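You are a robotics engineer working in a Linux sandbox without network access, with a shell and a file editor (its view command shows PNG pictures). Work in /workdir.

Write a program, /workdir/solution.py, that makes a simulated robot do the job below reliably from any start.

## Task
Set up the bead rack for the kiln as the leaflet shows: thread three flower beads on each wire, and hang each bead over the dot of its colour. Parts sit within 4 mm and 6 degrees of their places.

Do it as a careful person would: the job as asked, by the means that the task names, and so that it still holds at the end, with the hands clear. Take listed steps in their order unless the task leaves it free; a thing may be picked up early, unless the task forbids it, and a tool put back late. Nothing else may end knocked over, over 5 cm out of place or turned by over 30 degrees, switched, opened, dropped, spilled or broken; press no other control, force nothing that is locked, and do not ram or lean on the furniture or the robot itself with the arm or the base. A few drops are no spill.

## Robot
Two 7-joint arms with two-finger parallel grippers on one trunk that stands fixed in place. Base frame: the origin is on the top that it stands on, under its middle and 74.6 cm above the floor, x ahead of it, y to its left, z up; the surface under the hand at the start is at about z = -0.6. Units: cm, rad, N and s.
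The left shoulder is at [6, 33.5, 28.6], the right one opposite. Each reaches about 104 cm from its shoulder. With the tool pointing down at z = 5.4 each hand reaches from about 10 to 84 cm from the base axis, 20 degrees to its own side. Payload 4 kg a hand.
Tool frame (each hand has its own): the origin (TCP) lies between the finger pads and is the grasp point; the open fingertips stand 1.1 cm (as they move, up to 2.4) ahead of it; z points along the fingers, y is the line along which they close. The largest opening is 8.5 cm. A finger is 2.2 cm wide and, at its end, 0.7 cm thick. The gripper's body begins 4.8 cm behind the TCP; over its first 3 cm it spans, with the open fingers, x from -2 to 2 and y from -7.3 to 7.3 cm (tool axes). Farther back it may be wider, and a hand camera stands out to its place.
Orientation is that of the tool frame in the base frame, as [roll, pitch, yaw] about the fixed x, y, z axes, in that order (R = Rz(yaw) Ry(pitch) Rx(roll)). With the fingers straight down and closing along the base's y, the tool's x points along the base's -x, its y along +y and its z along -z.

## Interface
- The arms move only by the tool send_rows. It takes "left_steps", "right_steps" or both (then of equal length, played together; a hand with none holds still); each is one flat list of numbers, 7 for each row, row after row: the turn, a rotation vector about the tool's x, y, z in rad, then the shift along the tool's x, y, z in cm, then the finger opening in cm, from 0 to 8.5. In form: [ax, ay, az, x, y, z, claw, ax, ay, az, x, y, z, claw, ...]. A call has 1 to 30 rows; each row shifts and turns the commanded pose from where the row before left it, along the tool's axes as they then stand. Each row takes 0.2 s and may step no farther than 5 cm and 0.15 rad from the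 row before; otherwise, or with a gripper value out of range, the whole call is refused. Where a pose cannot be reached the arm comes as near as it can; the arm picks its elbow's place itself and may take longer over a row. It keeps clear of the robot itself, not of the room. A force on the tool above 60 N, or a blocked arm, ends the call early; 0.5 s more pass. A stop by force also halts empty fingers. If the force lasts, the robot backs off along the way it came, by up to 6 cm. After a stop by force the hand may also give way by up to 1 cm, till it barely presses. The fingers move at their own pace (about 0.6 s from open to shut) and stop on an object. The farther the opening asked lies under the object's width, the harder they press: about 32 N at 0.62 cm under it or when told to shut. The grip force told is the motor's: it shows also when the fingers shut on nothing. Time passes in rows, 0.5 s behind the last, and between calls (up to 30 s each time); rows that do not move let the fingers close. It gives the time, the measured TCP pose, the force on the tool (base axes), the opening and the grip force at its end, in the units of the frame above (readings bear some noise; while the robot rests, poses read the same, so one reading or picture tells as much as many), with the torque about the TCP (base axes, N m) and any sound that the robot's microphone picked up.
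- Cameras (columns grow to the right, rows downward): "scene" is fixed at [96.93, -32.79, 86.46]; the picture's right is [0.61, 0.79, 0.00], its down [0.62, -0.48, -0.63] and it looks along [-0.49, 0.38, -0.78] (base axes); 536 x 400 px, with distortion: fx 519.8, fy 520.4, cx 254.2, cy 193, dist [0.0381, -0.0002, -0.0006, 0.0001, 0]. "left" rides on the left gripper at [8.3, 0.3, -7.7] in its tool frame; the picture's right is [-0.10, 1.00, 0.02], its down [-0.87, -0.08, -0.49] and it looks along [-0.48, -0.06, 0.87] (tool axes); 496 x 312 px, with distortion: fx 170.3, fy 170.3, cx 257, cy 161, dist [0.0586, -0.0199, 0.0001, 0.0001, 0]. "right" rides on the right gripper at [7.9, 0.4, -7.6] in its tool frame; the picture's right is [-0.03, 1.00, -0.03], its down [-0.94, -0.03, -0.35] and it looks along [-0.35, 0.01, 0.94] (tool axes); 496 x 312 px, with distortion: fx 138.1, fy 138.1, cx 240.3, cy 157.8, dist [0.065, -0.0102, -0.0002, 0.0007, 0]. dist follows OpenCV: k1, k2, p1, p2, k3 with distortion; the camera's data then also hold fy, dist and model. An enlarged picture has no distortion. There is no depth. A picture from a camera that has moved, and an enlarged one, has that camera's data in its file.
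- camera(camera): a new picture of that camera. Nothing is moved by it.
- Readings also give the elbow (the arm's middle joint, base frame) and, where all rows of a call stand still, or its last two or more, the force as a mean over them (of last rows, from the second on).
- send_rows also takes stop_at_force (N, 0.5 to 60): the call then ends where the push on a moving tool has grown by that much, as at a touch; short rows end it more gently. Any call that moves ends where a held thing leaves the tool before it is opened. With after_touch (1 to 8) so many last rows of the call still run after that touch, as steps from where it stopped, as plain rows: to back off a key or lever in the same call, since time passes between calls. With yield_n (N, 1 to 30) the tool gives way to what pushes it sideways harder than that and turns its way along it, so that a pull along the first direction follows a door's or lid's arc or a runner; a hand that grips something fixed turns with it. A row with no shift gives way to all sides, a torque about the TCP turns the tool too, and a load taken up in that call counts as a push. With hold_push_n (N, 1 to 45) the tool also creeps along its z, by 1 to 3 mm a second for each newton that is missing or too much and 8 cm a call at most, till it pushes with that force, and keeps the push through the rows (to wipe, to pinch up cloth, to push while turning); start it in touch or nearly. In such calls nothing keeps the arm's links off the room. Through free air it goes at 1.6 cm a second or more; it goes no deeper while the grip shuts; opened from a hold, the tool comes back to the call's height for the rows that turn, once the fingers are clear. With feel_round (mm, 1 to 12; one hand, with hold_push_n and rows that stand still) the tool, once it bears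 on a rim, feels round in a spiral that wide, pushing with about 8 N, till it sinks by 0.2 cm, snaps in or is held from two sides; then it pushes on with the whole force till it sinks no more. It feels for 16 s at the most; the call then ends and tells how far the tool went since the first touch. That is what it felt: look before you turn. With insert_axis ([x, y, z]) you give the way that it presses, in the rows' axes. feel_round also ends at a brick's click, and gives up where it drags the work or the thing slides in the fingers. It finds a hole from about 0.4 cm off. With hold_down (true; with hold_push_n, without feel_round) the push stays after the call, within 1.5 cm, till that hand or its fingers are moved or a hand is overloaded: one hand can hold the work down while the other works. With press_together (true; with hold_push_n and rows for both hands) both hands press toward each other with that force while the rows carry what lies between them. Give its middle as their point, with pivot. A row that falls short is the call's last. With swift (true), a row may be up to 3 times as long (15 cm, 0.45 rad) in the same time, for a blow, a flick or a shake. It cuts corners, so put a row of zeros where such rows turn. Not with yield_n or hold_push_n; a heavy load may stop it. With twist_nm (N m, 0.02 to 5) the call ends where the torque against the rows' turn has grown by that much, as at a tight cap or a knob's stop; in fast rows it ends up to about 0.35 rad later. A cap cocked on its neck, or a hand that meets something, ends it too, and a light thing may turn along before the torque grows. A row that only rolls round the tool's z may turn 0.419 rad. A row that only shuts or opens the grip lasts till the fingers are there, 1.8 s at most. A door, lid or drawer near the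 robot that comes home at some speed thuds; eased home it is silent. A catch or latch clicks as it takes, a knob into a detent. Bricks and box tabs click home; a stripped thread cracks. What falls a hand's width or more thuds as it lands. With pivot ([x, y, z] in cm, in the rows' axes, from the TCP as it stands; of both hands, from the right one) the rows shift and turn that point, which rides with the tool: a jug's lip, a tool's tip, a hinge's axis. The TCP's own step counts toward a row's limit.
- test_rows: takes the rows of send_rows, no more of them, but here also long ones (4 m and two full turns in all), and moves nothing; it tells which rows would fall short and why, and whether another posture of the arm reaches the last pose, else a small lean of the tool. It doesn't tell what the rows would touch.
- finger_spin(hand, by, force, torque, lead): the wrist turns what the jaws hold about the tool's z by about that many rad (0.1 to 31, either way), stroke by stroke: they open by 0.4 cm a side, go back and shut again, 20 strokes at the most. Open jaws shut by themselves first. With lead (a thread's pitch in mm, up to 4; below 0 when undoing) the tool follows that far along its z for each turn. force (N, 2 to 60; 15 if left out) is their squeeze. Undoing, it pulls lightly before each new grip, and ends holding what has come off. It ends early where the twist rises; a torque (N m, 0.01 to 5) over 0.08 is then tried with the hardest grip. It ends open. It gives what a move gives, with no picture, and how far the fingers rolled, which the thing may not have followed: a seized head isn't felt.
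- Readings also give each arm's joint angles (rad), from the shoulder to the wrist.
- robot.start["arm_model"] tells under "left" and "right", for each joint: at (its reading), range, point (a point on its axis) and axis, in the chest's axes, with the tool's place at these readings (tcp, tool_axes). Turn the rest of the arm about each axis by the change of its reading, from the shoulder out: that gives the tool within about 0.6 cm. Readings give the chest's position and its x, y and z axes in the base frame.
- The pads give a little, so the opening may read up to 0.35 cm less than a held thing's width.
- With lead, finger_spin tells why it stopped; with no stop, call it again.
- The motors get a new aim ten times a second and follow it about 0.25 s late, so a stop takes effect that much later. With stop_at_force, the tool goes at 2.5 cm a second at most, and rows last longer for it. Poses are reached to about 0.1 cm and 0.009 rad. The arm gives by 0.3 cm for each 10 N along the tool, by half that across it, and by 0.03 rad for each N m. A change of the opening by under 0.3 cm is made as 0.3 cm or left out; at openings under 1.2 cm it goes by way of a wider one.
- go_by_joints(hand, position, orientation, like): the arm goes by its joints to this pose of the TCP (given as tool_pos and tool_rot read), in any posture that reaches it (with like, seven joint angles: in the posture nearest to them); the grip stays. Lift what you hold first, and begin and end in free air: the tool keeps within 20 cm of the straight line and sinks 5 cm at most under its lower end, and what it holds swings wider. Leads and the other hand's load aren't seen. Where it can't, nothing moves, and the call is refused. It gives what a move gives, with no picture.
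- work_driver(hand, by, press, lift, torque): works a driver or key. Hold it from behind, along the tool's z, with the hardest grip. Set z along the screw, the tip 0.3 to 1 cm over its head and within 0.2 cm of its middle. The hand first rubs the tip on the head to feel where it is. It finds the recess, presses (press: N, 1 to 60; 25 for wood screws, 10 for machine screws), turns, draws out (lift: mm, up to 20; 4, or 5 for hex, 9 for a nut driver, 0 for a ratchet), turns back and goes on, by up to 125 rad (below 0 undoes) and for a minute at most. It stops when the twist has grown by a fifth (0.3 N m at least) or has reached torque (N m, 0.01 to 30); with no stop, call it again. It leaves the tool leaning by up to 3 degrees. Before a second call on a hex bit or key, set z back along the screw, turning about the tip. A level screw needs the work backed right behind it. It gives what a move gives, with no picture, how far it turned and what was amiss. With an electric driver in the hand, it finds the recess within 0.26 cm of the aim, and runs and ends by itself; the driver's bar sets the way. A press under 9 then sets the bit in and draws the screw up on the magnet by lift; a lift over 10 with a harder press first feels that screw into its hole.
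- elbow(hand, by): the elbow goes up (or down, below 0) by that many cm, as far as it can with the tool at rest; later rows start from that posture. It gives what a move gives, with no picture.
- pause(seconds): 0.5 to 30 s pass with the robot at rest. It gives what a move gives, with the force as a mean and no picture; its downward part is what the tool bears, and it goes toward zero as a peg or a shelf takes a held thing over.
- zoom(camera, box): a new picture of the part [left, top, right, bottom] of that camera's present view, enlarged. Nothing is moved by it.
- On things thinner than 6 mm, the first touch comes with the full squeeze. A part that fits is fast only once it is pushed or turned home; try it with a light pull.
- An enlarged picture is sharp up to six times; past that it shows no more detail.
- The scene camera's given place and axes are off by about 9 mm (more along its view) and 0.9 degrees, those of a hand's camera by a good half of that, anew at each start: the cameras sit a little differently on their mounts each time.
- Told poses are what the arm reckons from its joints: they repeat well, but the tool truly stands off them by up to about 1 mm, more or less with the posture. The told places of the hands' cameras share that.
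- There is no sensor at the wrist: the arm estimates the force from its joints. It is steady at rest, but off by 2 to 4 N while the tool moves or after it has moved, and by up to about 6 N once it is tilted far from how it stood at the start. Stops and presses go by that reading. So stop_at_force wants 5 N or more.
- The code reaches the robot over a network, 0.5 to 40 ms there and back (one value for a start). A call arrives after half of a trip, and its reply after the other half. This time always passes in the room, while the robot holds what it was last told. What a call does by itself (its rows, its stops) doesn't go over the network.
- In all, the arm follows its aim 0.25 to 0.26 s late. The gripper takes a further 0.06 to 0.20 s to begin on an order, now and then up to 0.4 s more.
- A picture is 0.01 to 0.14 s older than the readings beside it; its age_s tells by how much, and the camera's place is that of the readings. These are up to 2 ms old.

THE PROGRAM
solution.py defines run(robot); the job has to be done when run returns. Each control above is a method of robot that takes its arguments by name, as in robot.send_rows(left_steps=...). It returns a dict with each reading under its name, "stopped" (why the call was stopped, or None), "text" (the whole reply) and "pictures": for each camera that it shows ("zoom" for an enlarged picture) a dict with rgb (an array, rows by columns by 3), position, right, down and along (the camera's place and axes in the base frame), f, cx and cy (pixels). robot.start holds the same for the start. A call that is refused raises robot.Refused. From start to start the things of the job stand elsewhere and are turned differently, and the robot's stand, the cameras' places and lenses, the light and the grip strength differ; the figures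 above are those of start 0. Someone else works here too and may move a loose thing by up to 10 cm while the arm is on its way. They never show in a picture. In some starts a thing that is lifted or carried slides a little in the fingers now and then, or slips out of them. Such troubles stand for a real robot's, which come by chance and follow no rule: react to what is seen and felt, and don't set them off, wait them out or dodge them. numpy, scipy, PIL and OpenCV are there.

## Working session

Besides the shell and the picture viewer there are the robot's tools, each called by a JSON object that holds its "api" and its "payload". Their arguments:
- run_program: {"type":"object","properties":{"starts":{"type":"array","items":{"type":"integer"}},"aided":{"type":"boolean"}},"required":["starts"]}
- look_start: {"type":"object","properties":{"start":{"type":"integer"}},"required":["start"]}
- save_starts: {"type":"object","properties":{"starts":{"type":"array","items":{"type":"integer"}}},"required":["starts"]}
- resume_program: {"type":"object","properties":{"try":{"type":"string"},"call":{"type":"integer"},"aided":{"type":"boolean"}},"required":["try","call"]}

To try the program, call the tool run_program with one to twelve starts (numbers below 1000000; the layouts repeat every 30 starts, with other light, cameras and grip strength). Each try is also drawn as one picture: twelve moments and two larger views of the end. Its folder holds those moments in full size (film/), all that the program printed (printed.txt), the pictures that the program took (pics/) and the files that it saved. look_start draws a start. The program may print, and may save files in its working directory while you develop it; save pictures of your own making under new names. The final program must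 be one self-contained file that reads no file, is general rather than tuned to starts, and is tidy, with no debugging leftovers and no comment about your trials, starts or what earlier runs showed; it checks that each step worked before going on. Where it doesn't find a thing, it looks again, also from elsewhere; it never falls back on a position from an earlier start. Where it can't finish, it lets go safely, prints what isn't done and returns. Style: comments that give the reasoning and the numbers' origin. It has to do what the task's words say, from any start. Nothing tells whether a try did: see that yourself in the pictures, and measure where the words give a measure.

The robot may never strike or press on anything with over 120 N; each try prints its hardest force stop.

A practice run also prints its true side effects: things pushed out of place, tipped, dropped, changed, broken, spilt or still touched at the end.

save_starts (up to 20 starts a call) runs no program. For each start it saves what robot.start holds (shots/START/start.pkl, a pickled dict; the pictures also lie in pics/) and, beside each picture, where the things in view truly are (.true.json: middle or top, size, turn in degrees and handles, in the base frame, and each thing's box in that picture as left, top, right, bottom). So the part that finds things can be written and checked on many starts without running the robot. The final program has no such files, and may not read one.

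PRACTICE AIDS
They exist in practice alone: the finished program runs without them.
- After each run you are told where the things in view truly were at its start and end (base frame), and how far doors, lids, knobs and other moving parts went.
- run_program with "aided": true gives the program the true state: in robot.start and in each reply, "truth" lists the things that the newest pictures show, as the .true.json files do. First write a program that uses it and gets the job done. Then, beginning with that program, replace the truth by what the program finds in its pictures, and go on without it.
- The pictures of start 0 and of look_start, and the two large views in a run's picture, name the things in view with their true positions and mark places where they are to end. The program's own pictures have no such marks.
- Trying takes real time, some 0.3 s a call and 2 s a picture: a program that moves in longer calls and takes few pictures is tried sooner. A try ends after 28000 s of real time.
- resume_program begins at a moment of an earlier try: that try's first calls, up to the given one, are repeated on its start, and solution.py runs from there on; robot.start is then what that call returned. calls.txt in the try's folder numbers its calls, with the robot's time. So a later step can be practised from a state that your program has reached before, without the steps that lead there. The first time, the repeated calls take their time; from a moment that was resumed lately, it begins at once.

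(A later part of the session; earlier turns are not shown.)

{"api": "run_program", "payload": {"starts": [67,60,61,65,66,68,70,71,72,73,74,77], "aided": true}}

```text
start 67: the program ran to its end; ended at 431 s after 436 calls; force stops 0; side effects: br wire3 is still touched; br bead31 is still touched; picture: runs/020_start67/film.png
truly, at the start (base frame, cm): notched end plate middle [25.0, -9.9, 3.6], turned 86.0 degrees; notched end plate middle [22.3, -15.8, 3.6], turned -93.0 degrees; bead wire middle [54.6, 23.3, 2.1], turned -136.0 degrees; flower bead middle [10.5, -15.5, 1.0], turned -2.0 degrees; flower bead middle [72.8, 5.3, 0.6], turned 17.0 degrees; flower bead middle [50.8, -16.1, 0.5], turned 74.0 degrees; bead wire middle [57.3, 20.5, 2.1], turned -136.0 degrees; flower bead middle [52.3, 30.6, -0.2], turned 58.0 degrees; flower bead middle [9.1, -19.7, 1.0], turned -19.0 degrees; flower bead middle [51.3, -9.5, 1.0], turned -12.0 degrees; bead wire middle [60.1, 17.7, 2.1], turned -136.0 degrees; flower bead middle [36.2, 10.8, 1.0], turned 130.0 degrees; flower bead middle [19.9, -29.2, 1.0], turned -175.0 degrees; flower bead middle [25.9, -31.8, 1.0], turned -118.0 degrees; bead rack foot middle [41.0, -0.6, 1.6], turned 44.0 degrees; bead rack board middle [42.7, -2.3, 1.0], turned 44.0 degrees
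truly, at the end (base frame, cm): notched end plate middle [46.6, 4.8, 5.1], turned 44.0 degrees; notched end plate middle [35.4, -6.0, 5.1], turned -136.0 degrees; bead wire middle [54.6, 23.3, 2.1], turned -136.0 degrees; flower bead middle [10.5, -15.5, 1.0], turned -2.0 degrees; flower bead middle [58.7, 4.6, 13.1], turned 90.0 degrees; flower bead middle [50.8, -16.1, 0.5], turned 74.0 degrees; bead wire middle [57.3, 20.5, 2.1], turned -136.0 degrees; flower bead middle [52.3, 30.6, -0.2], turned 58.0 degrees; flower bead middle [9.1, -19.7, 1.0], turned -19.0 degrees; flower bead middle [42.1, -17.2, 1.0], turned 33.0 degrees; bead wire middle [58.7, 4.7, 13.2], turned 65.0 degrees; flower bead middle [58.9, 5.2, 11.9], turned 35.0 degrees; flower bead middle [19.9, -29.2, 1.0], turned -175.0 degrees; flower bead middle [25.9, -31.8, 1.0], turned -118.0 degrees; bead rack foot middle [41.1, -0.6, 1.6], turned 44.0 degrees; bead rack board middle [42.7, -2.3, 1.0], turned 44.0 degrees
[80 t=91] Setback: a part slipped out of the left hand.
[308 t=335] Setback: the bead is not on the wire.
[372 t=383] Setback: the right hand did not get there (stopped in row 3 (right hand): the arm was blocked; the commanded pose is now the measured one).
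[428 t=426] Setback: the right hand did not get there (stopped in row 5 (right hand): the arm was blocked (upper arm on something outside); the commanded pose is now the measured one).
[435 t=431] Setback: the right hand did not get there (fell short).
too many setbacks
real 858 s cpu 43 s

start 60: the program ran to its end; ended at 1026 s after 1130 calls; force stops 0; side effects: br wire2 is still touched; br bead21 is still touched; br bead32 is still touched; picture: runs/020_start60/film.png
truly, at the start (base frame, cm): notched end plate middle [45.5, -9.1, 3.5], turned -100.0 degrees; notched end plate middle [46.0, -13.0, 3.5], turned 82.0 degrees; bead wire middle [39.3, 32.9, 2.1], turned -88.0 degrees; flower bead middle [48.8, -19.4, 1.1], turned 166.0 degrees; flower bead middle [35.4, 32.9, 1.1], turned 95.0 degrees; flower bead middle [36.5, 28.8, 1.1], turned -71.0 degrees; bead wire middle [43.0, 33.0, 2.1], turned -88.0 degrees; flower bead middle [57.7, 50.5, 0.0], turned -157.0 degrees; flower bead middle [50.6, -33.5, 0.0], turned 95.0 degrees; flower bead middle [35.7, 17.3, 1.1], turned -165.0 degrees; bead wire middle [46.7, 33.2, 2.1], turned -88.0 degrees; flower bead middle [58.0, -16.7, 1.1], turned -149.0 degrees; flower bead middle [35.3, -34.2, 0.0], turned 39.0 degrees; flower bead middle [62.8, 5.4, 1.1], turned 177.0 degrees; bead rack foot middle [47.5, 8.2, 1.7], turned 92.0 degrees; bead rack leaflet middle [18.4, 1.0, 12.6], turned 100.0 degrees
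truly, at the end (base frame, cm): notched end plate middle [47.1, 15.6, 5.0], turned -88.0 degrees; notched end plate middle [47.6, 0.8, 5.0], turned 92.0 degrees; bead wire middle [39.3, 32.9, 2.1], turned -88.0 degrees; flower bead middle [42.9, 3.8, 6.9], turned -178.0 degrees; flower bead middle [56.7, 19.9, 13.6], turned -1.0 degrees; flower bead middle [36.5, 28.8, 1.1], turned -71.0 degrees; bead wire middle [56.8, 20.1, 18.3], turned 42.0 degrees; flower bead middle [56.7, 16.7, 26.4], turned -143.0 degrees; flower bead middle [56.7, 20.0, 12.4], turned 35.0 degrees; flower bead middle [35.7, 17.3, 1.1], turned -165.0 degrees; bead wire middle [42.7, 8.1, 7.1], turned -88.0 degrees; flower bead middle [42.5, 12.4, 6.9], turned -178.0 degrees; flower bead middle [56.7, 19.9, 11.0], turned -1.0 degrees; flower bead middle [42.7, 8.1, 6.9], turned -178.0 degrees; bead rack board middle [49.8, 8.3, 1.1], turned 92.0 degrees; bead rack foot middle [47.5, 8.2, 1.7], turned 92.0 degrees
[406 t=399] Setback: a bead is not where it was.
[509 t=486] Setback: a wire does not hang with its three beads.
[738 t=680] Setback: the fingers met something beside a wire.
[951 t=868] Setback: a bead is not where it was.
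[1129 t=1026] Setback: the right hand finds no way to where it is needed.
too many setbacks
real 2163 s cpu 68 s

start 61: the program ran to its end; ended at 674 s after 617 calls; force stops 0; side effects: none; picture: runs/020_start61/film.png
truly, at the start (base frame, cm): notched end plate middle [43.7, -10.5, 3.3], turned -109.0 degrees; notched end plate middle [44.2, -17.4, 3.3], turned -90.0 degrees; bead wire middle [42.6, 32.7, 1.9], turned -92.0 degrees; flower bead middle [60.6, -28.4, 0.9], turned -142.0 degrees; flower bead middle [58.4, 44.0, 0.9], turned -85.0 degrees; flower bead middle [64.6, -5.7, 0.9], turned 153.0 degrees; bead wire middle [46.3, 32.5, 1.9], turned -92.0 degrees; flower bead middle [46.9, 45.7, 0.9], turned 6.0 degrees; flower bead middle [37.1, -21.2, 0.9], turned -19.0 degrees; flower bead middle [67.2, 13.3, -0.2], turned 70.0 degrees; bead wire middle [50.1, 32.4, 1.9], turned -92.0 degrees; flower bead middle [45.3, -35.9, -0.2], turned -76.0 degrees; flower bead middle [51.1, -27.3, 0.9], turned -3.0 degrees; flower bead middle [38.8, 30.3, 0.9], turned -101.0 degrees; bead rack foot middle [49.0, 7.0, 1.4], turned 88.0 degrees; bead rack board middle [51.3, 6.9, 0.9], turned 88.0 degrees
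truly, at the end (base frame, cm): notched end plate middle [49.3, 14.5, 4.8], turned -92.0 degrees; notched end plate middle [48.6, -0.6, 4.8], turned -93.0 degrees; bead wire middle [53.6, 6.8, 7.0], turned 87.0 degrees; flower bead middle [49.1, 11.4, 6.8], turned 177.0 degrees; flower bead middle [48.7, 2.7, 6.8], turned -2.0 degrees; flower bead middle [44.5, 11.4, 6.8], turned -2.0 degrees; bead wire middle [48.9, 7.0, 7.0], turned 87.0 degrees; flower bead middle [53.8, 11.2, 6.8], turned -2.0 degrees; flower bead middle [48.9, 7.0, 6.8], turned -3.0 degrees; flower bead middle [53.6, 6.9, 6.8], turned -3.0 degrees; bead wire middle [44.3, 7.1, 7.0], turned 88.0 degrees; flower bead middle [53.4, 2.5, 6.8], turned 178.0 degrees; flower bead middle [44.1, 2.9, 6.8], turned -2.0 degrees; flower bead middle [44.3, 7.2, 6.8], turned 178.0 degrees; grog cup middle [59.9, 55.9, 3.6], turned -62.0 degrees; bead rack foot middle [49.0, 7.0, 1.4], turned 88.0 degrees
[616 t=674] The rack is set up.
real 1192 s cpu 24 s

start 65: the program ran to its end; ended at 743 s after 733 calls; force stops 0; side effects: none; picture: runs/020_start65/film.png
truly, at the start (base frame, cm): notched end plate middle [51.9, -20.1, 3.4], turned 109.0 degrees; notched end plate middle [55.2, -22.4, 3.4], turned 118.0 degrees; bead wire middle [21.4, 9.0, 2.0], turned -46.0 degrees; flower bead middle [77.4, -21.4, 1.0], turned 176.0 degrees; flower bead middle [28.7, 29.1, 1.0], turned -74.0 degrees; flower bead middle [72.8, -17.1, 1.0], turned -131.0 degrees; bead wire middle [24.1, 11.6, 2.0], turned -46.0 degrees; flower bead middle [67.5, -10.5, 1.0], turned 104.0 degrees; flower bead middle [26.2, 10.1, 1.0], turned -86.0 degrees; flower bead middle [51.1, 14.8, -0.2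], turned 169.0 degrees; bead wire middle [26.8, 14.2, 2.0], turned -46.0 degrees; flower bead middle [72.9, -38.9, -0.2], turned -2.0 degrees; flower bead middle [54.4, -37.3, -0.2], turned -33.0 degrees; flower bead middle [29.2, -8.6, -0.2], turned 63.0 degrees; bead rack foot middle [44.3, -4.3, 1.5], turned 134.0 degrees; bead rack board middle [46.0, -2.7, 1.0], turned 134.0 degrees
truly, at the end (base frame, cm): notched end plate middle [39.2, 1.2, 4.9], turned 134.0 degrees; notched end plate middle [49.6, -9.7, 4.9], turned 133.0 degrees; bead wire middle [47.8, -0.9, 7.1], turned -47.0 degrees; flower bead middle [47.9, -0.9, 6.9], turned -137.0 degrees; flower bead middle [44.9, 2.3, 6.9], turned 44.0 degrees; flower bead middle [37.9, -4.3, 6.9], turned 42.0 degrees; bead wire middle [40.9, -7.5, 7.1], turned -47.0 degrees; flower bead middle [47.4, -7.5, 6.9], turned -137.0 degrees; flower bead middle [50.9, -4.0, 6.9], turned -136.0 degrees; flower bead middle [41.4, -1.0, 6.9], turned 43.0 degrees; bead wire middle [44.4, -4.2, 7.1], turned -47.0 degrees; flower bead middle [44.5, -4.3, 6.9], turned 43.0 degrees; flower bead middle [43.9, -10.6, 6.9], turned 43.0 degrees; flower bead middle [40.9, -7.5, 6.9], turned 44.0 degrees; glaze jar middle [21.8, -57.2, 4.1], turned 139.0 degrees; bead rack leaflet middle [18.7, -20.6, 12.4], turned 137.0 degrees
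[317 t=294] Setback: the foot has been moved.
[488 t=486] Setback: the foot has been moved.
[732 t=742] The rack is set up.
real 1222 s cpu 31 s

start 66: the program ran to its end; ended at 773 s after 717 calls; force stops 0; side effects: none; picture: runs/020_start66/film.png
truly, at the start (base frame, cm): notched end plate middle [54.2, -15.9, 4.1], turned -46.0 degrees; notched end plate middle [57.6, -18.2, 4.1], turned -52.0 degrees; bead wire middle [19.7, 11.4, 2.7], turned -43.0 degrees; flower bead middle [70.1, -26.8, 1.6], turned -18.0 degrees; flower bead middle [39.1, 29.2, 0.5], turned -150.0 degrees; flower bead middle [57.7, -24.6, 1.6], turned 17.0 degrees; bead wire middle [22.3, 14.3, 2.7], turned 137.0 degrees; flower bead middle [23.7, 14.1, 1.6], turned 154.0 degrees; flower bead middle [64.9, -11.2, 1.6], turned 107.0 degrees; flower bead middle [35.2, -11.4, 0.5], turned -173.0 degrees; bead wire middle [25.0, 17.1, 2.7], turned -43.0 degrees; flower bead middle [76.8, -5.1, 0.5], turned -175.0 degrees; flower bead middle [41.1, 15.7, 1.6], turned -69.0 degrees; flower bead middle [61.9, -31.5, 1.6], turned 163.0 degrees; brush pot middle [49.8, -38.4, 4.8], turned -19.0 degrees; bead rack foot middle [43.9, -0.9, 2.2], turned 137.0 degrees
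truly, at the end (base frame, cm): notched end plate middle [38.4, 4.4, 5.7], turned -43.0 degrees; notched end plate middle [49.6, -6.2, 5.7], turned -43.0 degrees; bead wire middle [47.3, 2.6, 7.9], turned -43.0 degrees; flower bead middle [40.7, 2.3, 7.7], turned 47.0 degrees; flower bead middle [44.1, 5.6, 7.7], turned 47.0 degrees; flower bead middle [44.0, -0.8, 7.7], turned 47.0 degrees; bead wire middle [40.8, -4.5, 7.9], turned 137.0 degrees; flower bead middle [47.2, -3.9, 7.7], turned -133.0 degrees; flower bead middle [37.3, -1.3, 7.7], turned -133.0 degrees; flower bead middle [43.9, -7.5, 7.7], turned -133.0 degrees; bead wire middle [44.0, -0.8, 7.9], turned -43.0 degrees; flower bead middle [50.6, -0.5, 7.7], turned 47.0 degrees; flower bead middle [47.3, 2.6, 7.7], turned -133.0 degrees; flower bead middle [40.8, -4.4, 7.7], turned -133.0 degrees; brush pot middle [49.8, -38.4, 4.8], turned -19.0 degrees; bead rack leaflet middle [20.8, -21.3, 13.1], turned 145.0 degrees
[197 t=182] Setback: the right hand could not reach.
[716 t=773] The rack is set up.
real 1223 s cpu 26 s

start 68: the program ran to its end; ended at 884 s after 925 calls; force stops 0; side effects: none; picture: runs/020_start68/film.png
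truly, at the start (base frame, cm): notched end plate middle [48.8, -14.8, 3.5], turned 119.0 degrees; notched end plate middle [48.6, -23.5, 3.5], turned -97.0 degrees; bead wire middle [43.1, 28.0, 2.0], turned 91.0 degrees; flower bead middle [42.5, -32.8, 0.9], turned -88.0 degrees; flower bead middle [64.5, -27.9, 0.9], turned -16.0 degrees; flower bead middle [42.4, -26.8, 0.9], turned 73.0 degrees; bead wire middle [47.0, 28.0, 2.0], turned -89.0 degrees; flower bead middle [43.0, 26.3, 0.9], turned -51.0 degrees; flower bead middle [63.4, 29.9, 0.9], turned 7.0 degrees; flower bead middle [70.5, -2.4, -0.2], turned -28.0 degrees; bead wire middle [50.9, 28.1, 2.0], turned -89.0 degrees; flower bead middle [65.1, -22.2, 0.9], turned 151.0 degrees; flower bead middle [67.1, -6.1, 0.9], turned 135.0 degrees; flower bead middle [38.1, 2.6, 0.5], turned -46.0 degrees; bead rack foot middle [51.1, 1.7, 1.5], turned 91.0 degrees; bead rack board middle [53.5, 1.8, 0.9], turned 91.0 degrees
truly, at the end (base frame, cm): notched end plate middle [51.0, 9.5, 5.0], turned 91.0 degrees; notched end plate middle [51.2, -6.1, 5.0], turned -89.0 degrees; bead wire middle [46.2, 1.6, 7.3], turned 91.0 degrees; flower bead middle [51.1, 5.5, 7.1], turned 1.0 degrees; flower bead middle [46.2, 1.5, 7.1], turned 1.0 degrees; flower bead middle [51.1, 4.1, 7.1], turned 0.0 degrees; bead wire middle [47.0, 28.0, 2.0], turned -89.0 degrees; flower bead middle [51.0, 1.4, 7.1], turned 0.0 degrees; flower bead middle [63.4, 29.9, 0.9], turned 7.0 degrees; flower bead middle [70.5, -2.4, -0.2], turned -28.0 degrees; bead wire middle [51.1, 1.9, 7.3], turned -90.0 degrees; flower bead middle [46.1, 6.1, 7.1], turned 1.0 degrees; flower bead middle [46.3, -2.9, 7.1], turned 1.0 degrees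; flower bead middle [51.1, 2.8, 7.1], turned -180.0 degrees; glaze jar middle [56.9, -58.2, 4.1], turned 4.0 degrees; grog cup middle [49.1, 53.4, 3.6], turned 27.0 degrees
[75 t=76] Setback: a part slipped out of the right hand.
[433 t=424] Setback: a wire does not hang with its three beads.
[642 t=633] Setback: the bead is not on the wire.
[763 t=746] Setback: a bead is missing.
[924 t=884] Setback: a bead is missing.
too many setbacks
real 1776 s cpu 55 s

start 70: the program ran to its end; ended at 730 s after 726 calls; force stops 0; side effects: none; picture: runs/020_start70/film.png
truly, at the start (base frame, cm): notched end plate middle [46.4, -6.4, 3.6], turned -88.0 degrees; notched end plate middle [46.8, -14.6, 3.6], turned 87.0 degrees; bead wire middle [42.2, 34.2, 2.1], turned 89.0 degrees; flower bead middle [52.9, -19.0, 1.1], turned 8.0 degrees; flower bead middle [68.0, 44.3, 0.5], turned -96.0 degrees; flower bead middle [63.9, 25.0, 1.1], turned 157.0 degrees; bead wire middle [46.0, 34.1, 2.1], turned 90.0 degrees; flower bead middle [41.4, 33.6, 1.1], turned 158.0 degrees; flower bead middle [43.6, -33.2, 0.7], turned -116.0 degrees; flower bead middle [40.8, 20.9, 1.1], turned -93.0 degrees; bead wire middle [49.9, 34.1, 2.1], turned -91.0 degrees; flower bead middle [67.0, -28.4, 0.6], turned -158.0 degrees; flower bead middle [54.8, -35.1, -0.1], turned -7.0 degrees; flower bead middle [65.1, -6.6, 1.1], turned -172.0 degrees; grog cup middle [34.9, -45.2, 3.8], turned 28.0 degrees; bead rack leaflet middle [24.0, 19.0, 12.5], turned 89.0 degrees
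truly, at the end (base frame, cm): notched end plate middle [49.8, 15.6, 5.1], turned -91.0 degrees; notched end plate middle [49.7, 0.3, 5.1], turned 89.0 degrees; bead wire middle [45.0, 8.0, 7.4], turned 90.0 degrees; flower bead middle [45.0, 3.5, 7.2], turned 0.0 degrees; flower bead middle [54.7, 12.4, 7.1], turned 179.0 degrees; flower bead middle [45.0, 12.4, 7.2], turned 2.0 degrees; bead wire middle [54.6, 8.0, 7.4], turned -91.0 degrees; flower bead middle [49.6, 3.5, 7.2], turned 179.0 degrees; flower bead middle [54.7, 3.6, 7.2], turned 179.0 degrees; flower bead middle [54.6, 7.9, 7.2], turned 179.0 degrees; bead wire middle [49.7, 7.9, 7.4], turned 89.0 degrees; flower bead middle [49.7, 8.0, 7.1], turned 179.0 degrees; flower bead middle [49.8, 12.6, 7.1], turned -1.0 degrees; flower bead middle [45.0, 8.1, 7.2], turned 179.0 degrees; grog cup middle [34.9, -45.2, 3.8], turned 28.0 degrees; brush pot middle [62.5, -52.2, 4.3], turned 113.0 degrees
[725 t=730] The rack is set up.
real 1194 s cpu 32 s

start 71: the program ran to its end; ended at 642 s after 620 calls; force stops 0; side effects: none; picture: runs/020_start71/film.png
truly, at the start (base frame, cm): notched end plate middle [37.8, -14.8, 4.0], turned -134.0 degrees; notched end plate middle [38.4, -20.5, 4.0], turned 57.0 degrees; bead wire middle [38.2, 27.2, 2.6], turned -93.0 degrees; flower bead middle [34.1, -24.1, 1.6], turned 153.0 degrees; flower bead middle [33.6, -32.6, 1.6], turned -143.0 degrees; flower bead middle [60.2, 36.5, 1.6], turned 43.0 degrees; bead wire middle [41.9, 27.0, 2.6], turned -93.0 degrees; flower bead middle [52.2, 13.9, 1.6], turned 3.0 degrees; flower bead middle [60.1, 29.1, 1.6], turned 162.0 degrees; flower bead middle [57.2, -12.0, 1.6], turned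 -19.0 degrees; bead wire middle [45.7, 26.8, 2.6], turned -93.0 degrees; flower bead middle [45.4, -36.6, 1.6], turned 169.0 degrees; flower bead middle [44.0, -32.2, 1.6], turned 42.0 degrees; flower bead middle [56.5, -7.7, 1.6], turned 170.0 degrees; bead rack foot middle [44.4, 1.5, 2.2], turned 87.0 degrees; bead rack board middle [46.8, 1.3, 1.6], turned 87.0 degrees
truly, at the end (base frame, cm): notched end plate middle [44.8, 8.9, 5.6], turned -93.0 degrees; notched end plate middle [44.0, -6.1, 5.6], turned 87.0 degrees; bead wire middle [49.0, 1.2, 7.7], turned -93.0 degrees; flower bead middle [44.5, 5.7, 7.5], turned 177.0 degrees; flower bead middle [49.2, 5.5, 7.5], turned 177.0 degrees; flower bead middle [48.8, -3.2, 7.5], turned -3.0 degrees; bead wire middle [44.3, 1.3, 7.7], turned -93.0 degrees; flower bead middle [44.1, -3.0, 7.5], turned -3.0 degrees; flower bead middle [44.3, 1.4, 7.5], turned 177.0 degrees; flower bead middle [39.4, -2.6, 7.5], turned 177.0 degrees; bead wire middle [39.6, 1.6, 7.7], turned -93.0 degrees; flower bead middle [39.8, 5.9, 7.5], turned 177.0 degrees; flower bead middle [49.1, 1.2, 7.5], turned -3.0 degrees; flower bead middle [39.6, 1.6, 7.5], turned 177.0 degrees; brush pot middle [22.3, 50.3, 4.8], turned -26.0 degrees
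[619 t=642] The rack is set up.
real 1156 s cpu 28 s

start 72: the program ran to its end; ended at 759 s after 731 calls; force stops 0; side effects: none; picture: runs/020_start72/film.png
truly, at the start (base frame, cm): notched end plate middle [40.1, -19.9, 3.4], turned 133.0 degrees; notched end plate middle [42.9, -27.3, 3.4], turned 112.0 degrees; bead wire middle [40.0, 24.1, 2.0], turned -93.0 degrees; flower bead middle [31.2, -31.7, -0.3], turned 99.0 degrees; flower bead middle [65.8, 21.9, 0.4], turned -92.0 degrees; flower bead middle [63.9, -21.1, 0.4], turned 87.0 degrees; bead wire middle [43.9, 23.5, 2.0], turned -92.0 degrees; flower bead middle [55.3, 31.7, 0.9], turned 163.0 degrees; flower bead middle [55.2, -47.8, -0.3], turned -105.0 degrees; flower bead middle [55.7, 10.4, 0.9], turned -105.0 degrees; bead wire middle [47.8, 23.7, 2.0], turned -93.0 degrees; flower bead middle [40.7, -42.9, 0.9], turned 117.0 degrees; flower bead middle [31.6, -41.3, 0.4], turned -44.0 degrees; flower bead middle [36.5, 19.4, 0.9], turned -132.0 degrees; bead rack foot middle [46.6, -2.7, 1.5], turned 87.0 degrees; bead rack board middle [49.0, -2.8, 0.9], turned 87.0 degrees
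truly, at the end (base frame, cm): notched end plate middle [46.9, 5.1, 5.0], turned 88.0 degrees; notched end plate middle [46.2, -10.5, 5.0], turned 87.0 degrees; bead wire middle [51.5, -2.8, 7.3], turned -93.0 degrees; flower bead middle [46.8, 1.9, 7.1], turned 177.0 degrees; flower bead middle [51.7, 1.7, 7.1], turned -3.0 degrees; flower bead middle [51.3, -7.3, 7.1], turned -3.0 degrees; bead wire middle [46.5, -2.7, 7.3], turned -93.0 degrees; flower bead middle [46.3, -7.2, 7.1], turned 177.0 degrees; flower bead middle [46.5, -2.7, 7.0], turned 177.0 degrees; flower bead middle [41.6, -6.9, 7.1], turned 177.0 degrees; bead wire middle [41.8, -2.5, 7.3], turned -93.0 degrees; flower bead middle [41.9, 2.1, 7.1], turned 177.0 degrees; flower bead middle [51.4, -2.8, 7.1], turned -3.0 degrees; flower bead middle [41.8, -2.3, 7.0], turned 177.0 degrees; brush pot middle [32.4, 53.5, 4.1], turned 162.0 degrees; grog cup middle [24.8, -58.4, 3.6], turned -59.0 degrees
[365 t=365] Setback: a bead is not where it was.
[730 t=759] The rack is set up.
real 1210 s cpu 28 s

start 73: the program ran to its end; ended at 614 s after 611 calls; force stops 0; side effects: none; picture: runs/020_start73/film.png
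truly, at the start (base frame, cm): notched end plate middle [45.7, -13.8, 3.7], turned -94.0 degrees; notched end plate middle [48.1, -19.8, 3.7], turned 91.0 degrees; bead wire middle [43.2, 30.0, 2.3], turned -91.0 degrees; flower bead middle [39.5, -23.2, 1.2], turned 59.0 degrees; flower bead middle [51.3, 32.9, 1.2], turned 51.0 degrees; flower bead middle [65.2, 2.4, 1.2], turned 29.0 degrees; bead wire middle [47.1, 29.9, 2.3], turned -91.0 degrees; flower bead middle [37.2, 35.8, 0.1], turned -96.0 degrees; flower bead middle [51.7, -32.4, 1.2], turned -49.0 degrees; flower bead middle [46.2, 26.5, 1.2], turned -171.0 degrees; bead wire middle [50.9, 29.8, 2.3], turned -92.0 degrees; flower bead middle [65.4, 7.9, 1.2], turned -174.0 degrees; flower bead middle [63.5, -22.0, 1.2], turned -117.0 degrees; flower bead middle [63.6, -34.7, 1.2], turned -120.0 degrees; bead rack foot middle [50.3, 3.6, 1.8], turned 89.0 degrees; bead rack board middle [52.7, 3.6, 1.2], turned 89.0 degrees
truly, at the end (base frame, cm): notched end plate middle [50.5, 11.4, 5.3], turned -91.0 degrees; notched end plate middle [50.1, -4.2, 5.3], turned 89.0 degrees; bead wire middle [55.1, 3.5, 7.5], turned -92.0 degrees; flower bead middle [50.5, 8.1, 7.3], turned 178.0 degrees; flower bead middle [50.2, -0.9, 7.3], turned -1.0 degrees; flower bead middle [45.6, 8.3, 7.3], turned 178.0 degrees; bead wire middle [50.3, 3.6, 7.5], turned -92.0 degrees; flower bead middle [55.3, 8.0, 7.3], turned 178.0 degrees; flower bead middle [50.3, 3.6, 7.3], turned -2.0 degrees; flower bead middle [55.2, 3.5, 7.3], turned 178.0 degrees; bead wire middle [45.4, 3.7, 7.5], turned 89.0 degrees; flower bead middle [55.0, -0.9, 7.3], turned -1.0 degrees; flower bead middle [45.3, -0.7, 7.3], turned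 179.0 degrees; flower bead middle [45.4, 3.7, 7.3], turned -1.0 degrees; glaze jar middle [22.7, -41.6, 4.3], turned 124.0 degrees; glaze jar middle [58.6, 59.4, 4.3], turned -95.0 degrees
[610 t=614] The rack is set up.
real 1162 s cpu 25 s

start 74: the program ran to its end; ended at 627 s after 641 calls; force stops 0; side effects: br wire1 is still touched; picture: runs/020_start74/film.png
truly, at the start (base frame, cm): notched end plate middle [45.3, -2.0, 3.5], turned -108.0 degrees; notched end plate middle [46.6, -10.2, 3.5], turned 54.0 degrees; bead wire middle [36.6, 37.0, 2.1], turned -85.0 degrees; flower bead middle [60.7, -31.5, 0.0], turned 21.0 degrees; flower bead middle [62.5, -15.8, 1.1], turned -41.0 degrees; flower bead middle [61.4, 0.0, 1.1], turned -29.0 degrees; bead wire middle [40.3, 37.3, 2.1], turned -85.0 degrees; flower bead middle [58.0, 39.4, 1.1], turned 148.0 degrees; flower bead middle [47.3, 42.3, 1.1], turned -178.0 degrees; flower bead middle [56.5, 14.2, 1.1], turned -47.0 degrees; bead wire middle [44.0, 37.6, 2.1], turned -85.0 degrees; flower bead middle [49.5, -30.9, 0.0], turned 44.0 degrees; flower bead middle [38.8, -17.1, 1.1], turned -124.0 degrees; flower bead middle [34.1, 9.4, 0.7], turned 70.0 degrees; bead rack foot middle [46.1, 12.7, 1.6], turned 95.0 degrees; bead rack board middle [48.5, 12.9, 1.1], turned 95.0 degrees
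truly, at the end (base frame, cm): notched end plate middle [45.6, 20.0, 5.0], turned -85.0 degrees; notched end plate middle [46.8, 5.3, 5.0], turned 95.0 degrees; bead wire middle [55.5, 17.5, 12.7], turned 82.0 degrees; flower bead middle [41.9, 8.0, 6.9], turned 5.0 degrees; flower bead middle [41.5, 12.2, 6.9], turned -175.0 degrees; flower bead middle [41.1, 16.7, 6.9], turned -175.0 degrees; bead wire middle [46.1, 12.8, 7.1], turned 95.0 degrees; flower bead middle [47.9, 0.8, 1.1], turned 117.0 degrees; flower bead middle [57.5, -10.6, 1.1], turned 124.0 degrees; flower bead middle [45.8, 17.0, 6.9], turned -175.0 degrees; bead wire middle [41.5, 12.3, 7.1], turned 95.0 degrees; flower bead middle [46.1, 12.7, 6.9], turned 5.0 degrees; flower bead middle [52.0, -5.2, 1.1], turned -177.0 degrees; flower bead middle [46.4, 8.4, 6.9], turned 5.0 degrees; bead rack foot middle [46.2, 12.7, 1.6], turned 95.0 degrees; bead rack board middle [48.5, 12.9, 1.1], turned 95.0 degrees
[561 t=581] Setback: a bead is not where it was.
[580 t=592] Setback: a bead is not where it was.
[600 t=604] Setback: a bead is not where it was.
[620 t=615] Setback: a bead is not where it was.
[640 t=627] Setback: a bead is not where it was.
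too many setbacks
real 1013 s cpu 34 s

start 77: the program ran to its end; ended at 648 s after 607 calls; force stops 0; side effects: none; picture: runs/020_start77/film.png
truly, at the start (base frame, cm): notched end plate middle [41.0, -9.3, 4.0], turned -72.0 degrees; notched end plate middle [41.3, -17.8, 4.0], turned -107.0 degrees; bead wire middle [39.5, 32.7, 2.6], turned -91.0 degrees; flower bead middle [53.4, -32.1, 1.5], turned 103.0 degrees; flower bead middle [62.1, -2.4, 1.5], turned 8.0 degrees; flower bead middle [58.9, -27.2, 1.5], turned 35.0 degrees; bead wire middle [43.4, 32.6, 2.6], turned -91.0 degrees; flower bead middle [50.1, 42.7, 1.5], turned -115.0 degrees; flower bead middle [61.0, -21.4, 1.5], turned -113.0 degrees; flower bead middle [60.2, 2.9, 1.5], turned 117.0 degrees; bead wire middle [47.4, 32.5, 2.6], turned -91.0 degrees; flower bead middle [38.9, -22.4, 1.5], turned -155.0 degrees; flower bead middle [56.5, 32.3, 1.5], turned 50.0 degrees; flower bead middle [62.7, 7.2, 1.5], turned 129.0 degrees; bead rack foot middle [46.6, 6.1, 2.1], turned 89.0 degrees; bead rack board middle [49.1, 6.0, 1.5], turned 89.0 degrees
truly, at the end (base frame, cm): notched end plate middle [46.9, 13.9, 5.6], turned -91.0 degrees; notched end plate middle [46.5, -1.7, 5.6], turned -91.0 degrees; bead wire middle [51.5, 5.9, 7.8], turned 88.0 degrees; flower bead middle [46.9, 10.7, 7.6], turned 178.0 degrees; flower bead middle [41.8, 6.4, 7.6], turned 179.0 degrees; flower bead middle [51.4, 1.4, 7.6], turned -2.0 degrees; bead wire middle [46.7, 6.1, 7.8], turned 88.0 degrees; flower bead middle [51.7, 10.5, 7.6], turned 178.0 degrees; flower bead middle [46.7, 6.1, 7.6], turned 178.0 degrees; flower bead middle [41.7, 1.7, 7.6],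 turned -1.0 degrees; bead wire middle [41.8, 6.2, 7.8], turned 89.0 degrees; flower bead middle [41.9, 10.7, 7.6], turned 179.0 degrees; flower bead middle [51.5, 6.1, 7.6], turned -2.0 degrees; flower bead middle [46.6, 1.5, 7.6], turned 178.0 degrees; brush pot middle [29.1, 63.3, 4.6], turned 69.0 degrees; bead rack foot middle [46.7, 6.1, 2.1], turned 89.0 degrees
[606 t=648] The rack is set up.
real 1196 s cpu 22 s
```

```bash
cd /workdir && cp -r src /tmp/src_v3; python3 dev/margins.py 020 | cut -c1-200 | tail -16; python3 dev/show.py 74 552 582 | cut -c1-170; cat dev/pv.py dev/moves.py
```

```text
020_start77 t=648 {'pics': 121, 'thread': 9, 'slide': 12.0, 'laid': 3} F4 []
('Bead', 'expect_bead') 93 med 0.95 0.30@68:642 0.58@67:308 0.69@68:389 0.75@68:244 0.81@68:258 0.82@60:431
('Bead', 'inspect') 228 med 0.93 0.11@60:651 0.11@65:175 0.15@60:968 0.17@67:383 0.18@60:628 0.18@67:319
('Bead', 'settled') 152 med 0.95 0.71@65:142 0.73@60:962 0.76@68:194 0.76@70:189 0.79@66:167 0.79@67:199
('Bead', 'take') 152 med 0.93 0.02@74:561 0.03@60:406 0.33@74:580 0.34@74:620 0.41@60:951 0.41@74:640
('Bead', 'thread') 95 med 0.87 0.59@68:636 0.60@60:426 0.66@68:384 0.68@68:239 0.68@72:601 0.69@60:243
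('Plate', 'inspect') 50 med 0.98 0.90@60:86 0.91@61:87 0.91@67:114 0.91@67:134 0.91@68:86 0.91@68:126
('Plate', 'remeasure') 72 med 0.84 0.74@67:104 0.78@61:77 0.79@68:116 0.79@72:77 0.80@61:77 0.80@67:124
('Plate', 'take') 26 med 0.93 0.86@71:93 0.87@61:70 0.89@60:69 0.89@68:70 0.89@72:90 0.89@74:90
('ThreadedBead', 'inspect>beads_on') 3 med 0.76 0.18@60:749 0.76@60:749 0.76@60:749
('ThreadedBead', 'measure_row>beads_on') 558 med 0.98 0.51@60:458 0.51@60:509 0.54@60:485 0.54@68:433 0.57@60:503 0.57@68:427
('Tip', 'thread') 95 med 0.99 0.93@60:1124 0.96@60:1118 0.96@67:289 0.96@68:253 0.97@68:225 0.97@77:241
('Wire', 'find_wires') 36 med 0.92 0.71@70:119 0.75@68:134 0.83@65:118 0.83@77:114 0.85@65:118 0.85@68:134
('Wire', 'inspect') 1 med 0.50 0.50@60:749
('Wire', 'measure_row') 186 med 0.74 0.59@65:549 0.59@65:729 0.59@72:672 0.61@65:723 0.61@72:497 0.62@70:350
('Wire', 'take') 35 med 0.87 0.42@60:939 0.65@68:618 0.76@60:736 0.79@73:186 0.80@65:260 0.81@65:429
020_start74 rack (array([46.21, 12.74,  0.53]), np.float64(1.658), np.float64(0.927))
552 565.2 l take_wire>take>look
      fit Wire steel [36.61 37.06  2.15] -> [36.64 37.06  2.15] ax [ 0.08 -1.    0.  ] m0.90 [552]
553 565.9 l take_wire>take>settle>follow n1 [36.86 34.06  6.43] o1.56 F[-1.  0. -0.]
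554 567.6 l take_wire>take>feel n6 [36.92 33.98  3.93] o1.56 F[ 0. -2.  1.]
555 568.5 l take_wire>take>grip n1 [36.92 33.98  3.93] o0.37 F[ 0. -2.  1.]
557 575.1 l offer_wire>go>follow n30 [52.9  22.88 17.1 ] o0.37 F[-0. -1. -2.]
558 577.2 l offer_wire>go>follow n8 [55.93 20.64 10.99] o0.37 F[ 0. -0. -3.]
560 580.8 r take_bead>take>approach>go>follow n13 [56.98 -2.15  6.62] o3.52 F[-0. -2.  1.]
561 580.8 r take_bead>take>look
      fit Bead yellow [56.81 -2.17  1.18] -> [57.31 -2.7   1.18] ax [0. 0. 1.] m0.02 [561]
  *** Setback: a bead is not where it was.
562 581.5 r recover>move_by>follow n1 [56.99 -2.2  10.19] o3.52 F[-1. -1.  0.]
563 581.5 r search>sweeps>look
564 581.5 r search>sweeps>look
565 581.5 r search>sweeps>look
566 581.5 r search>sweeps>look
568 584.5 r search>sweeps>look>go>follow n6 [ 56.43 -11.32  14.05] o3.56 F[ 0. -1.  2.]
569 584.5 r search>sweeps>look>look
571 586.1 r search>inspect>look>go>follow n4 [44.96 -4.72 14.08] o3.56 F[-0. -1.  0.]
572 587.9 r search>inspect>look>go>follow
573 588.6 r search>inspect>look>go>follow n1 [45.06 -4.72 14.11] o3.56 F[ 1. -2. -0.]
574 588.6 r search>inspect>look>look
576 590.1 r search>inspect>look>go>follow n4 [52.4  -8.22 13.91] o3.56 F[-0. -2.  0.]
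577 590.1 r search>inspect>look>look
      fit Bead yellow [47.54  0.93  0.9 ] -> [47.82  0.8   1.01] ax [ 0.11 -0.02  0.99] m0.93 [574, 577]
      fit Bead yellow [47.82  0.8   1.18] -> [47.9   0.79  1.18] ax [0. 0. 1.] m0.91 [574, 577]
579 592.5 r take_bead>take>approach>go>follow n7 [47.9   0.87  6.61] o3.56 F[-1. -0. -1.]
580 592.5 r take_bead>take>look
      fit Bead yellow [47.9   0.79  1.18] -> [48.24  0.66  1.18] ax [0. 0. 1.] m0.33 [580]
  *** Setback: a bead is not where it was.
581 593.3 r recover>move_by>follow n1 [47.96  0.78 10.1 ] o3.52 F[ 0. -2. -0.]
582 593.3 r search>sweeps>look
# pv.py RUN cols i j k ... : pictures with the fits that used them overlaid
import sys
from show import *
r=rn(sys.argv[1]); ims=[]; L=[]
for a in sys.argv[3:]:
    raw=a.endswith('r'); i=int(a.rstrip('r')); p=r.pic(r.log[i-1]); im=bgr(p); lab=str(i)
    if not raw:
      for f in r.extra['fits']:
        if i in f['pics']:
            b=f['b']; part=globals()[b[0]](*b[1:5]); overlay(p,part,im); lab+=' %s%.2f'%(b[1][0],b[5])
    ims.append(im); L.append(lab)
mont(ims,int(sys.argv[2]),labels=L)
# moves.py START [from to] : when did things move, by the truth
import sys
from show import *
r=rn(sys.argv[1]); a=int(sys.argv[2]) if len(sys.argv)>2 else 0; b=int(sys.argv[3]) if len(sys.argv)>3 else 10**6
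known=[]
for e in r.log:
    out=[]
    for t in e.get('truth',[]):
        if 'centre' not in t or not any(k in t['name'] for k in('wire','flower','plate','foot')): continue
        c=np.array(t['centre'])
        if not any(n==t['name'] and np.linalg.norm(c-k)<0.35 for n,k in known):
            known.append((t['name'],c)); out.append('%s%s y%d t%d'%(t['name'].split()[-1],c,t['yaw'],t.get('tilt',0)))
    if out and a<=e['i']<=b: print(line(e)[:70],'|',' '.join(out))
```

```bash
cd /workdir && python3 dev/pv.py 74 3 577 580 580r 600r 620r 640r; python3 dev/show.py 60 925 955 | cut -c1-170
```

```text
020_start60 rack (array([47.48,  8.18,  0.5 ]), np.float64(1.601), np.float64(0.928))
925 840.5 l search>sweeps>look>go>follow n8 [29.95 47.17 14.02] o1.51 F[-0. -0.  2.]
926 840.5 l search>sweeps>look>look
928 842.9 l search>sweeps>look>go>park>follow n8 [44.13 39.95 30.94] o1.51 F[-2. -0.  2.]
930 845.0 r search>sweeps>look>go>follow n8 [ 59.42 -37.72  14.  ] o3.75 F[-1.  1. -0.]
931 845.0 r search>sweeps>look>look
933 847.3 r search>sweeps>look>go>park>follow n8 [ 44.   -40.11  30.95] o3.75 F[-0.  1. -1.]
935 849.6 l search>sweeps>look>go>follow n8 [59.57 48.22 13.98] o1.51 F[-1. -1.  2.]
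936 849.6 l search>sweeps>look>look
938 853.9 l take_wire>take>approach>go>follow n17 [47.06 18.09 11.86] o1.51 F[-0. -0.  3.]
939 853.9 l take_wire>take>look
      fit Wire steel [47.25 13.91  6.71] -> [47.19 13.54  6.72] ax [-0.03  1.   -0.02] m0.42 [939]
940 854.8 l take_wire>take>settle>follow n1 [47.05 17.75 10.91] o1.51 F[-0. -0.  2.]
941 856.4 l take_wire>take>feel n5 [47.08 17.76  8.4 ] o1.51 F[-1. -1.  2.]
942 857.3 l take_wire>take>grip n1 [47.07 17.76  8.39] o0.32 F[-1. -1.  2.]
944 859.2 l take_wire>offer_wire>go>follow n7 [51.89 19.53 15.78] o0.32 F[-1. -1.  1.]
945 860.6 l take_wire>offer_wire>go>follow
946 861.7 l take_wire>offer_wire>go>follow n3 [55.57 20.91 16.49] o0.32 F[-3.  1. -1.]
947 863.2 l take_wire>offer_wire>go>follow
948 864.5 l take_wire>offer_wire>go>follow n4 [56.69 21.2   9.91] o0.32 F[-2.  0. -0.]
950 867.5 r take_bead>take>approach>go>follow n12 [57.32 -7.31  6.55] o3.48 F[ 0. -0. -0.]
951 867.5 r take_bead>take>look
      fit Bead yellow [57.28 -7.36  1.15] -> [57.25 -7.2   1.15] ax [0. 0. 1.] m0.41 [951]
  *** Setback: a bead is not where it was.
952 869.0 r recover>move_by>follow n1 [57.38 -7.35 10.02] o3.48 F[ 0.  1. -2.]
953 869.0 r search>sweeps>look
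954 869.0 r search>sweeps>look
955 869.0 r search>sweeps>look
```

View /workdir/dev/v.png

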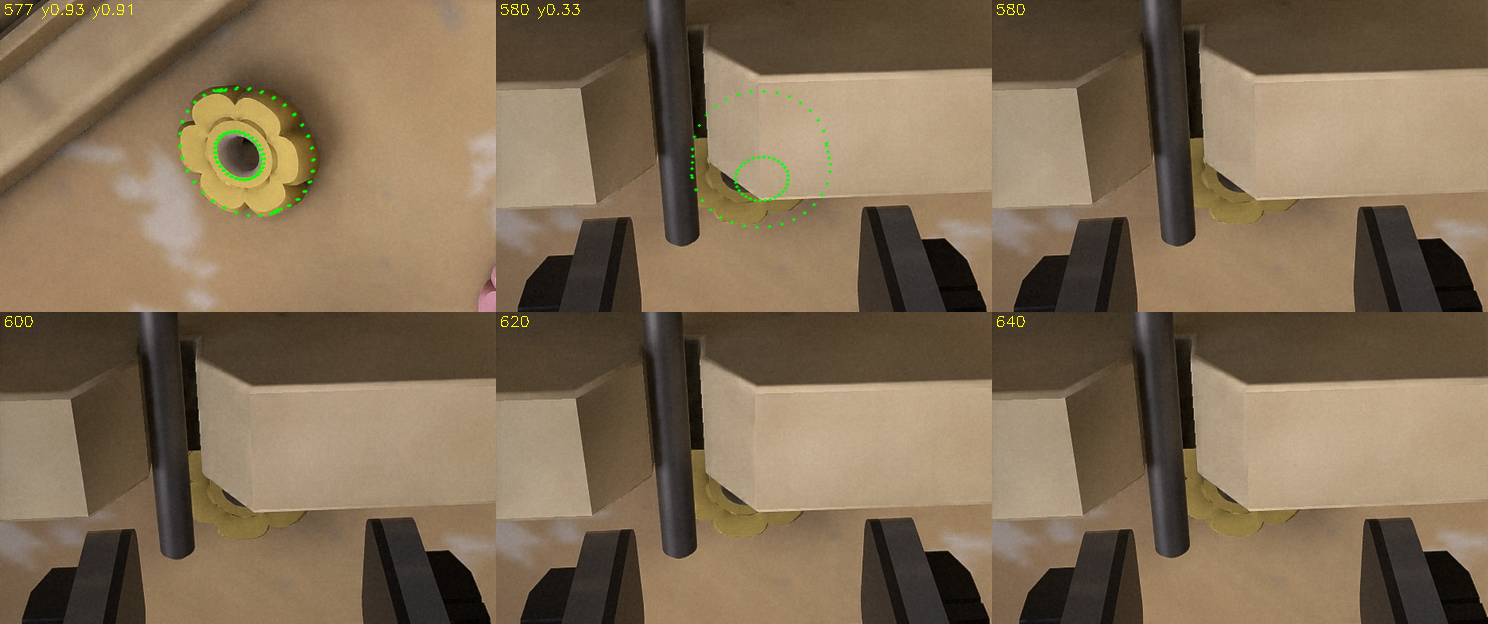

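```bash
cd /workdir && python3 dev/moves.py 60 380 1130 | cut -c1-220 | head -70
```

```text
405 399.3 r take_bead>take>approach>go>follow n11 [57.26 -7.33  6.52]  | bead[51.7 -8.5  1.1] y96 t0
407 400.0 r recover>move_by>follow n1 [57.21 -7.42  9.96] o3.51 F[-2.  | bead[48.3 -9.2  1.1] y97 t0
435 426.0 l hang_wire>go>follow n12 [47.4  11.14 12.52] o0.32 F[-1. -2 | bead[47.5  6.8 10.6] y0 t90 wire[47.5  8.1 10.8] y-88 t17 bead[47.5  8.1 10.6] y2 t90 bead[47.4  9.4 10.6] y2 t90
439 426.8 l hang_wire>settle>follow n1 [47.36 11.22 10.53] o0.32 F[-0. | bead[47.4  6.9  8.6] y1 t90 wire[47.4  8.2  8.8] y-88 t17 bead[47.4  8.2  8.6] y2 t90 bead[47.4  9.5  8.6] y2 t90
440 428.5 l hang_wire>feel n6 [47.32 11.15  8.97] o0.32 F[ 0. -2.  1.] | bead[47.4  6.8  7.1] y1 t90 wire[47.4  8.2  7.3] y-88 t17 bead[47.4  8.1  7.1] y2 t90 bead[47.4  9.4  7.1] y2 t90
452 440.0 l space_row>slide>feel n5 [47.41  3.82  8.98] o2.57 F[-1.  1 | bead[47.4  4.7  7.2] y-1 t90
467 452.9 l space_row>slide>feel n5 [47.25 12.27  9.05] o2.67 F[-2. -2 | bead[47.3 11.4  7.2] y2 t90
479 464.3 l space_row>slide>feel n3 [47.23 12.44  9.  ] o2.67 F[-1. -2 | bead[47.2 12.4  7.2] y2 t90
497 478.5 l space_row>slide>feel n2 [47.35  3.82  8.99] o2.59 F[-2. -0 | bead[47.3  3.9  7.2] y1 t90
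499 480.1 l space_row>slide>grip n1 [47.36  3.82  8.99] o3.27 F[-2. -1 | bead[47.5  4.   6.9] y2 t90
944 859.2 l take_wire>offer_wire>go>follow n7 [51.89 19.53 15.78] o0.3 | bead[52.1 11.4 18.7] y52 t61 wire[52.1 10.5 19.4] y-88 t33 bead[52.1 14.6 16.9] y53 t61 bead[51.9 17.3 15.4] y-9 t60
945 860.6 l take_wire>offer_wire>go>follow | bead[51.9 15.  16.6] y62 t60 bead[51.9 16.1 16. ] y57 t60
946 861.7 l take_wire>offer_wire>go>follow n3 [55.57 20.91 16.49] o0.3 | bead[55.6 17.1 19. ] y72 t37 wire[55.7 13.9 23.3] y-89 t53 bead[55.6 17.9 18. ] y68 t37 bead[55.6 18.7 17. ] y-15 t37
948 864.5 l take_wire>offer_wire>go>follow n4 [56.69 21.2   9.91] o0.3 | bead[56.7 17.7 12.9] y73 t30 wire[56.8 15.2 17.6] y-89 t60 bead[56.8 18.4 11.8] y70 t30 bead[56.7 19.1 10.7] y-16 t30
1117 1015.0 r thread>go>follow n12 [56.85 10.24 25.48] o2.57 F[ 0. -2. | bead[56.8 18.3 13.3] y0 t28 wire[56.8 16.4 18.3] y-88 t68 bead[56.7 18.8 12.1] y32 t28
1119 1016.8 r thread>settle>follow n2 [56.88 13.47 25.66] o2.57 F[1. 0 | bead[56.7 18.8 13.7] y-1 t20 wire[56.7 17.9 18.7] y-89 t79 bead[56.9 14.2 23.9] y-144 t21 bead[56.7 19.1 12.4] y33 t20 bead[56.7 19.4 11.2] y-1 t20
1120 1018.5 r thread>feel n15 [56.82 13.96 24.66] o2.57 F[ 1. -0. -2.] | bead[56.8 19.1 13.4] y-1 t19 wire[56.8 18.2 18.4] y-86 t79 bead[56.8 14.7 22.9] y-144 t21 bead[56.7 19.3 12.1] y33 t19 bead[56.7 19.6 10.8] y-1 t19
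1121 1019.4 r thread>follow n1 [56.84 12.63 27.68] o2.57 F[ 1. -2. -0. | bead[56.9 13.3 25.9] y-144 t21
1125 1021.7 r thread>settle>follow n2 [56.79 16.78 26.42] o2.57 F[ 2.  | bead[56.7 19.8 13.8] y-1 t8 wire[56.7 19.8 18.5] y-77 t89 bead[56.8 17.1 24.5] y-143 t10 bead[56.7 19.9 12.5] y35 t8 bead[56.7 19.8 11.2] y-1 t8
1128 1025.0 r thread>feel n15 [56.76 17.15 25.31] o2.57 F[ 1.  2. -0.] | bead[56.8 17.5 23.4] y-144 t10
1129 1026.0 r thread>follow n1 [56.68 16.39 28.26] o2.57 F[ 0.  1. -1. | wire[56.8 20.1 18.3] y42 t90 bead[56.7 16.7 26.4] y-143 t10
```

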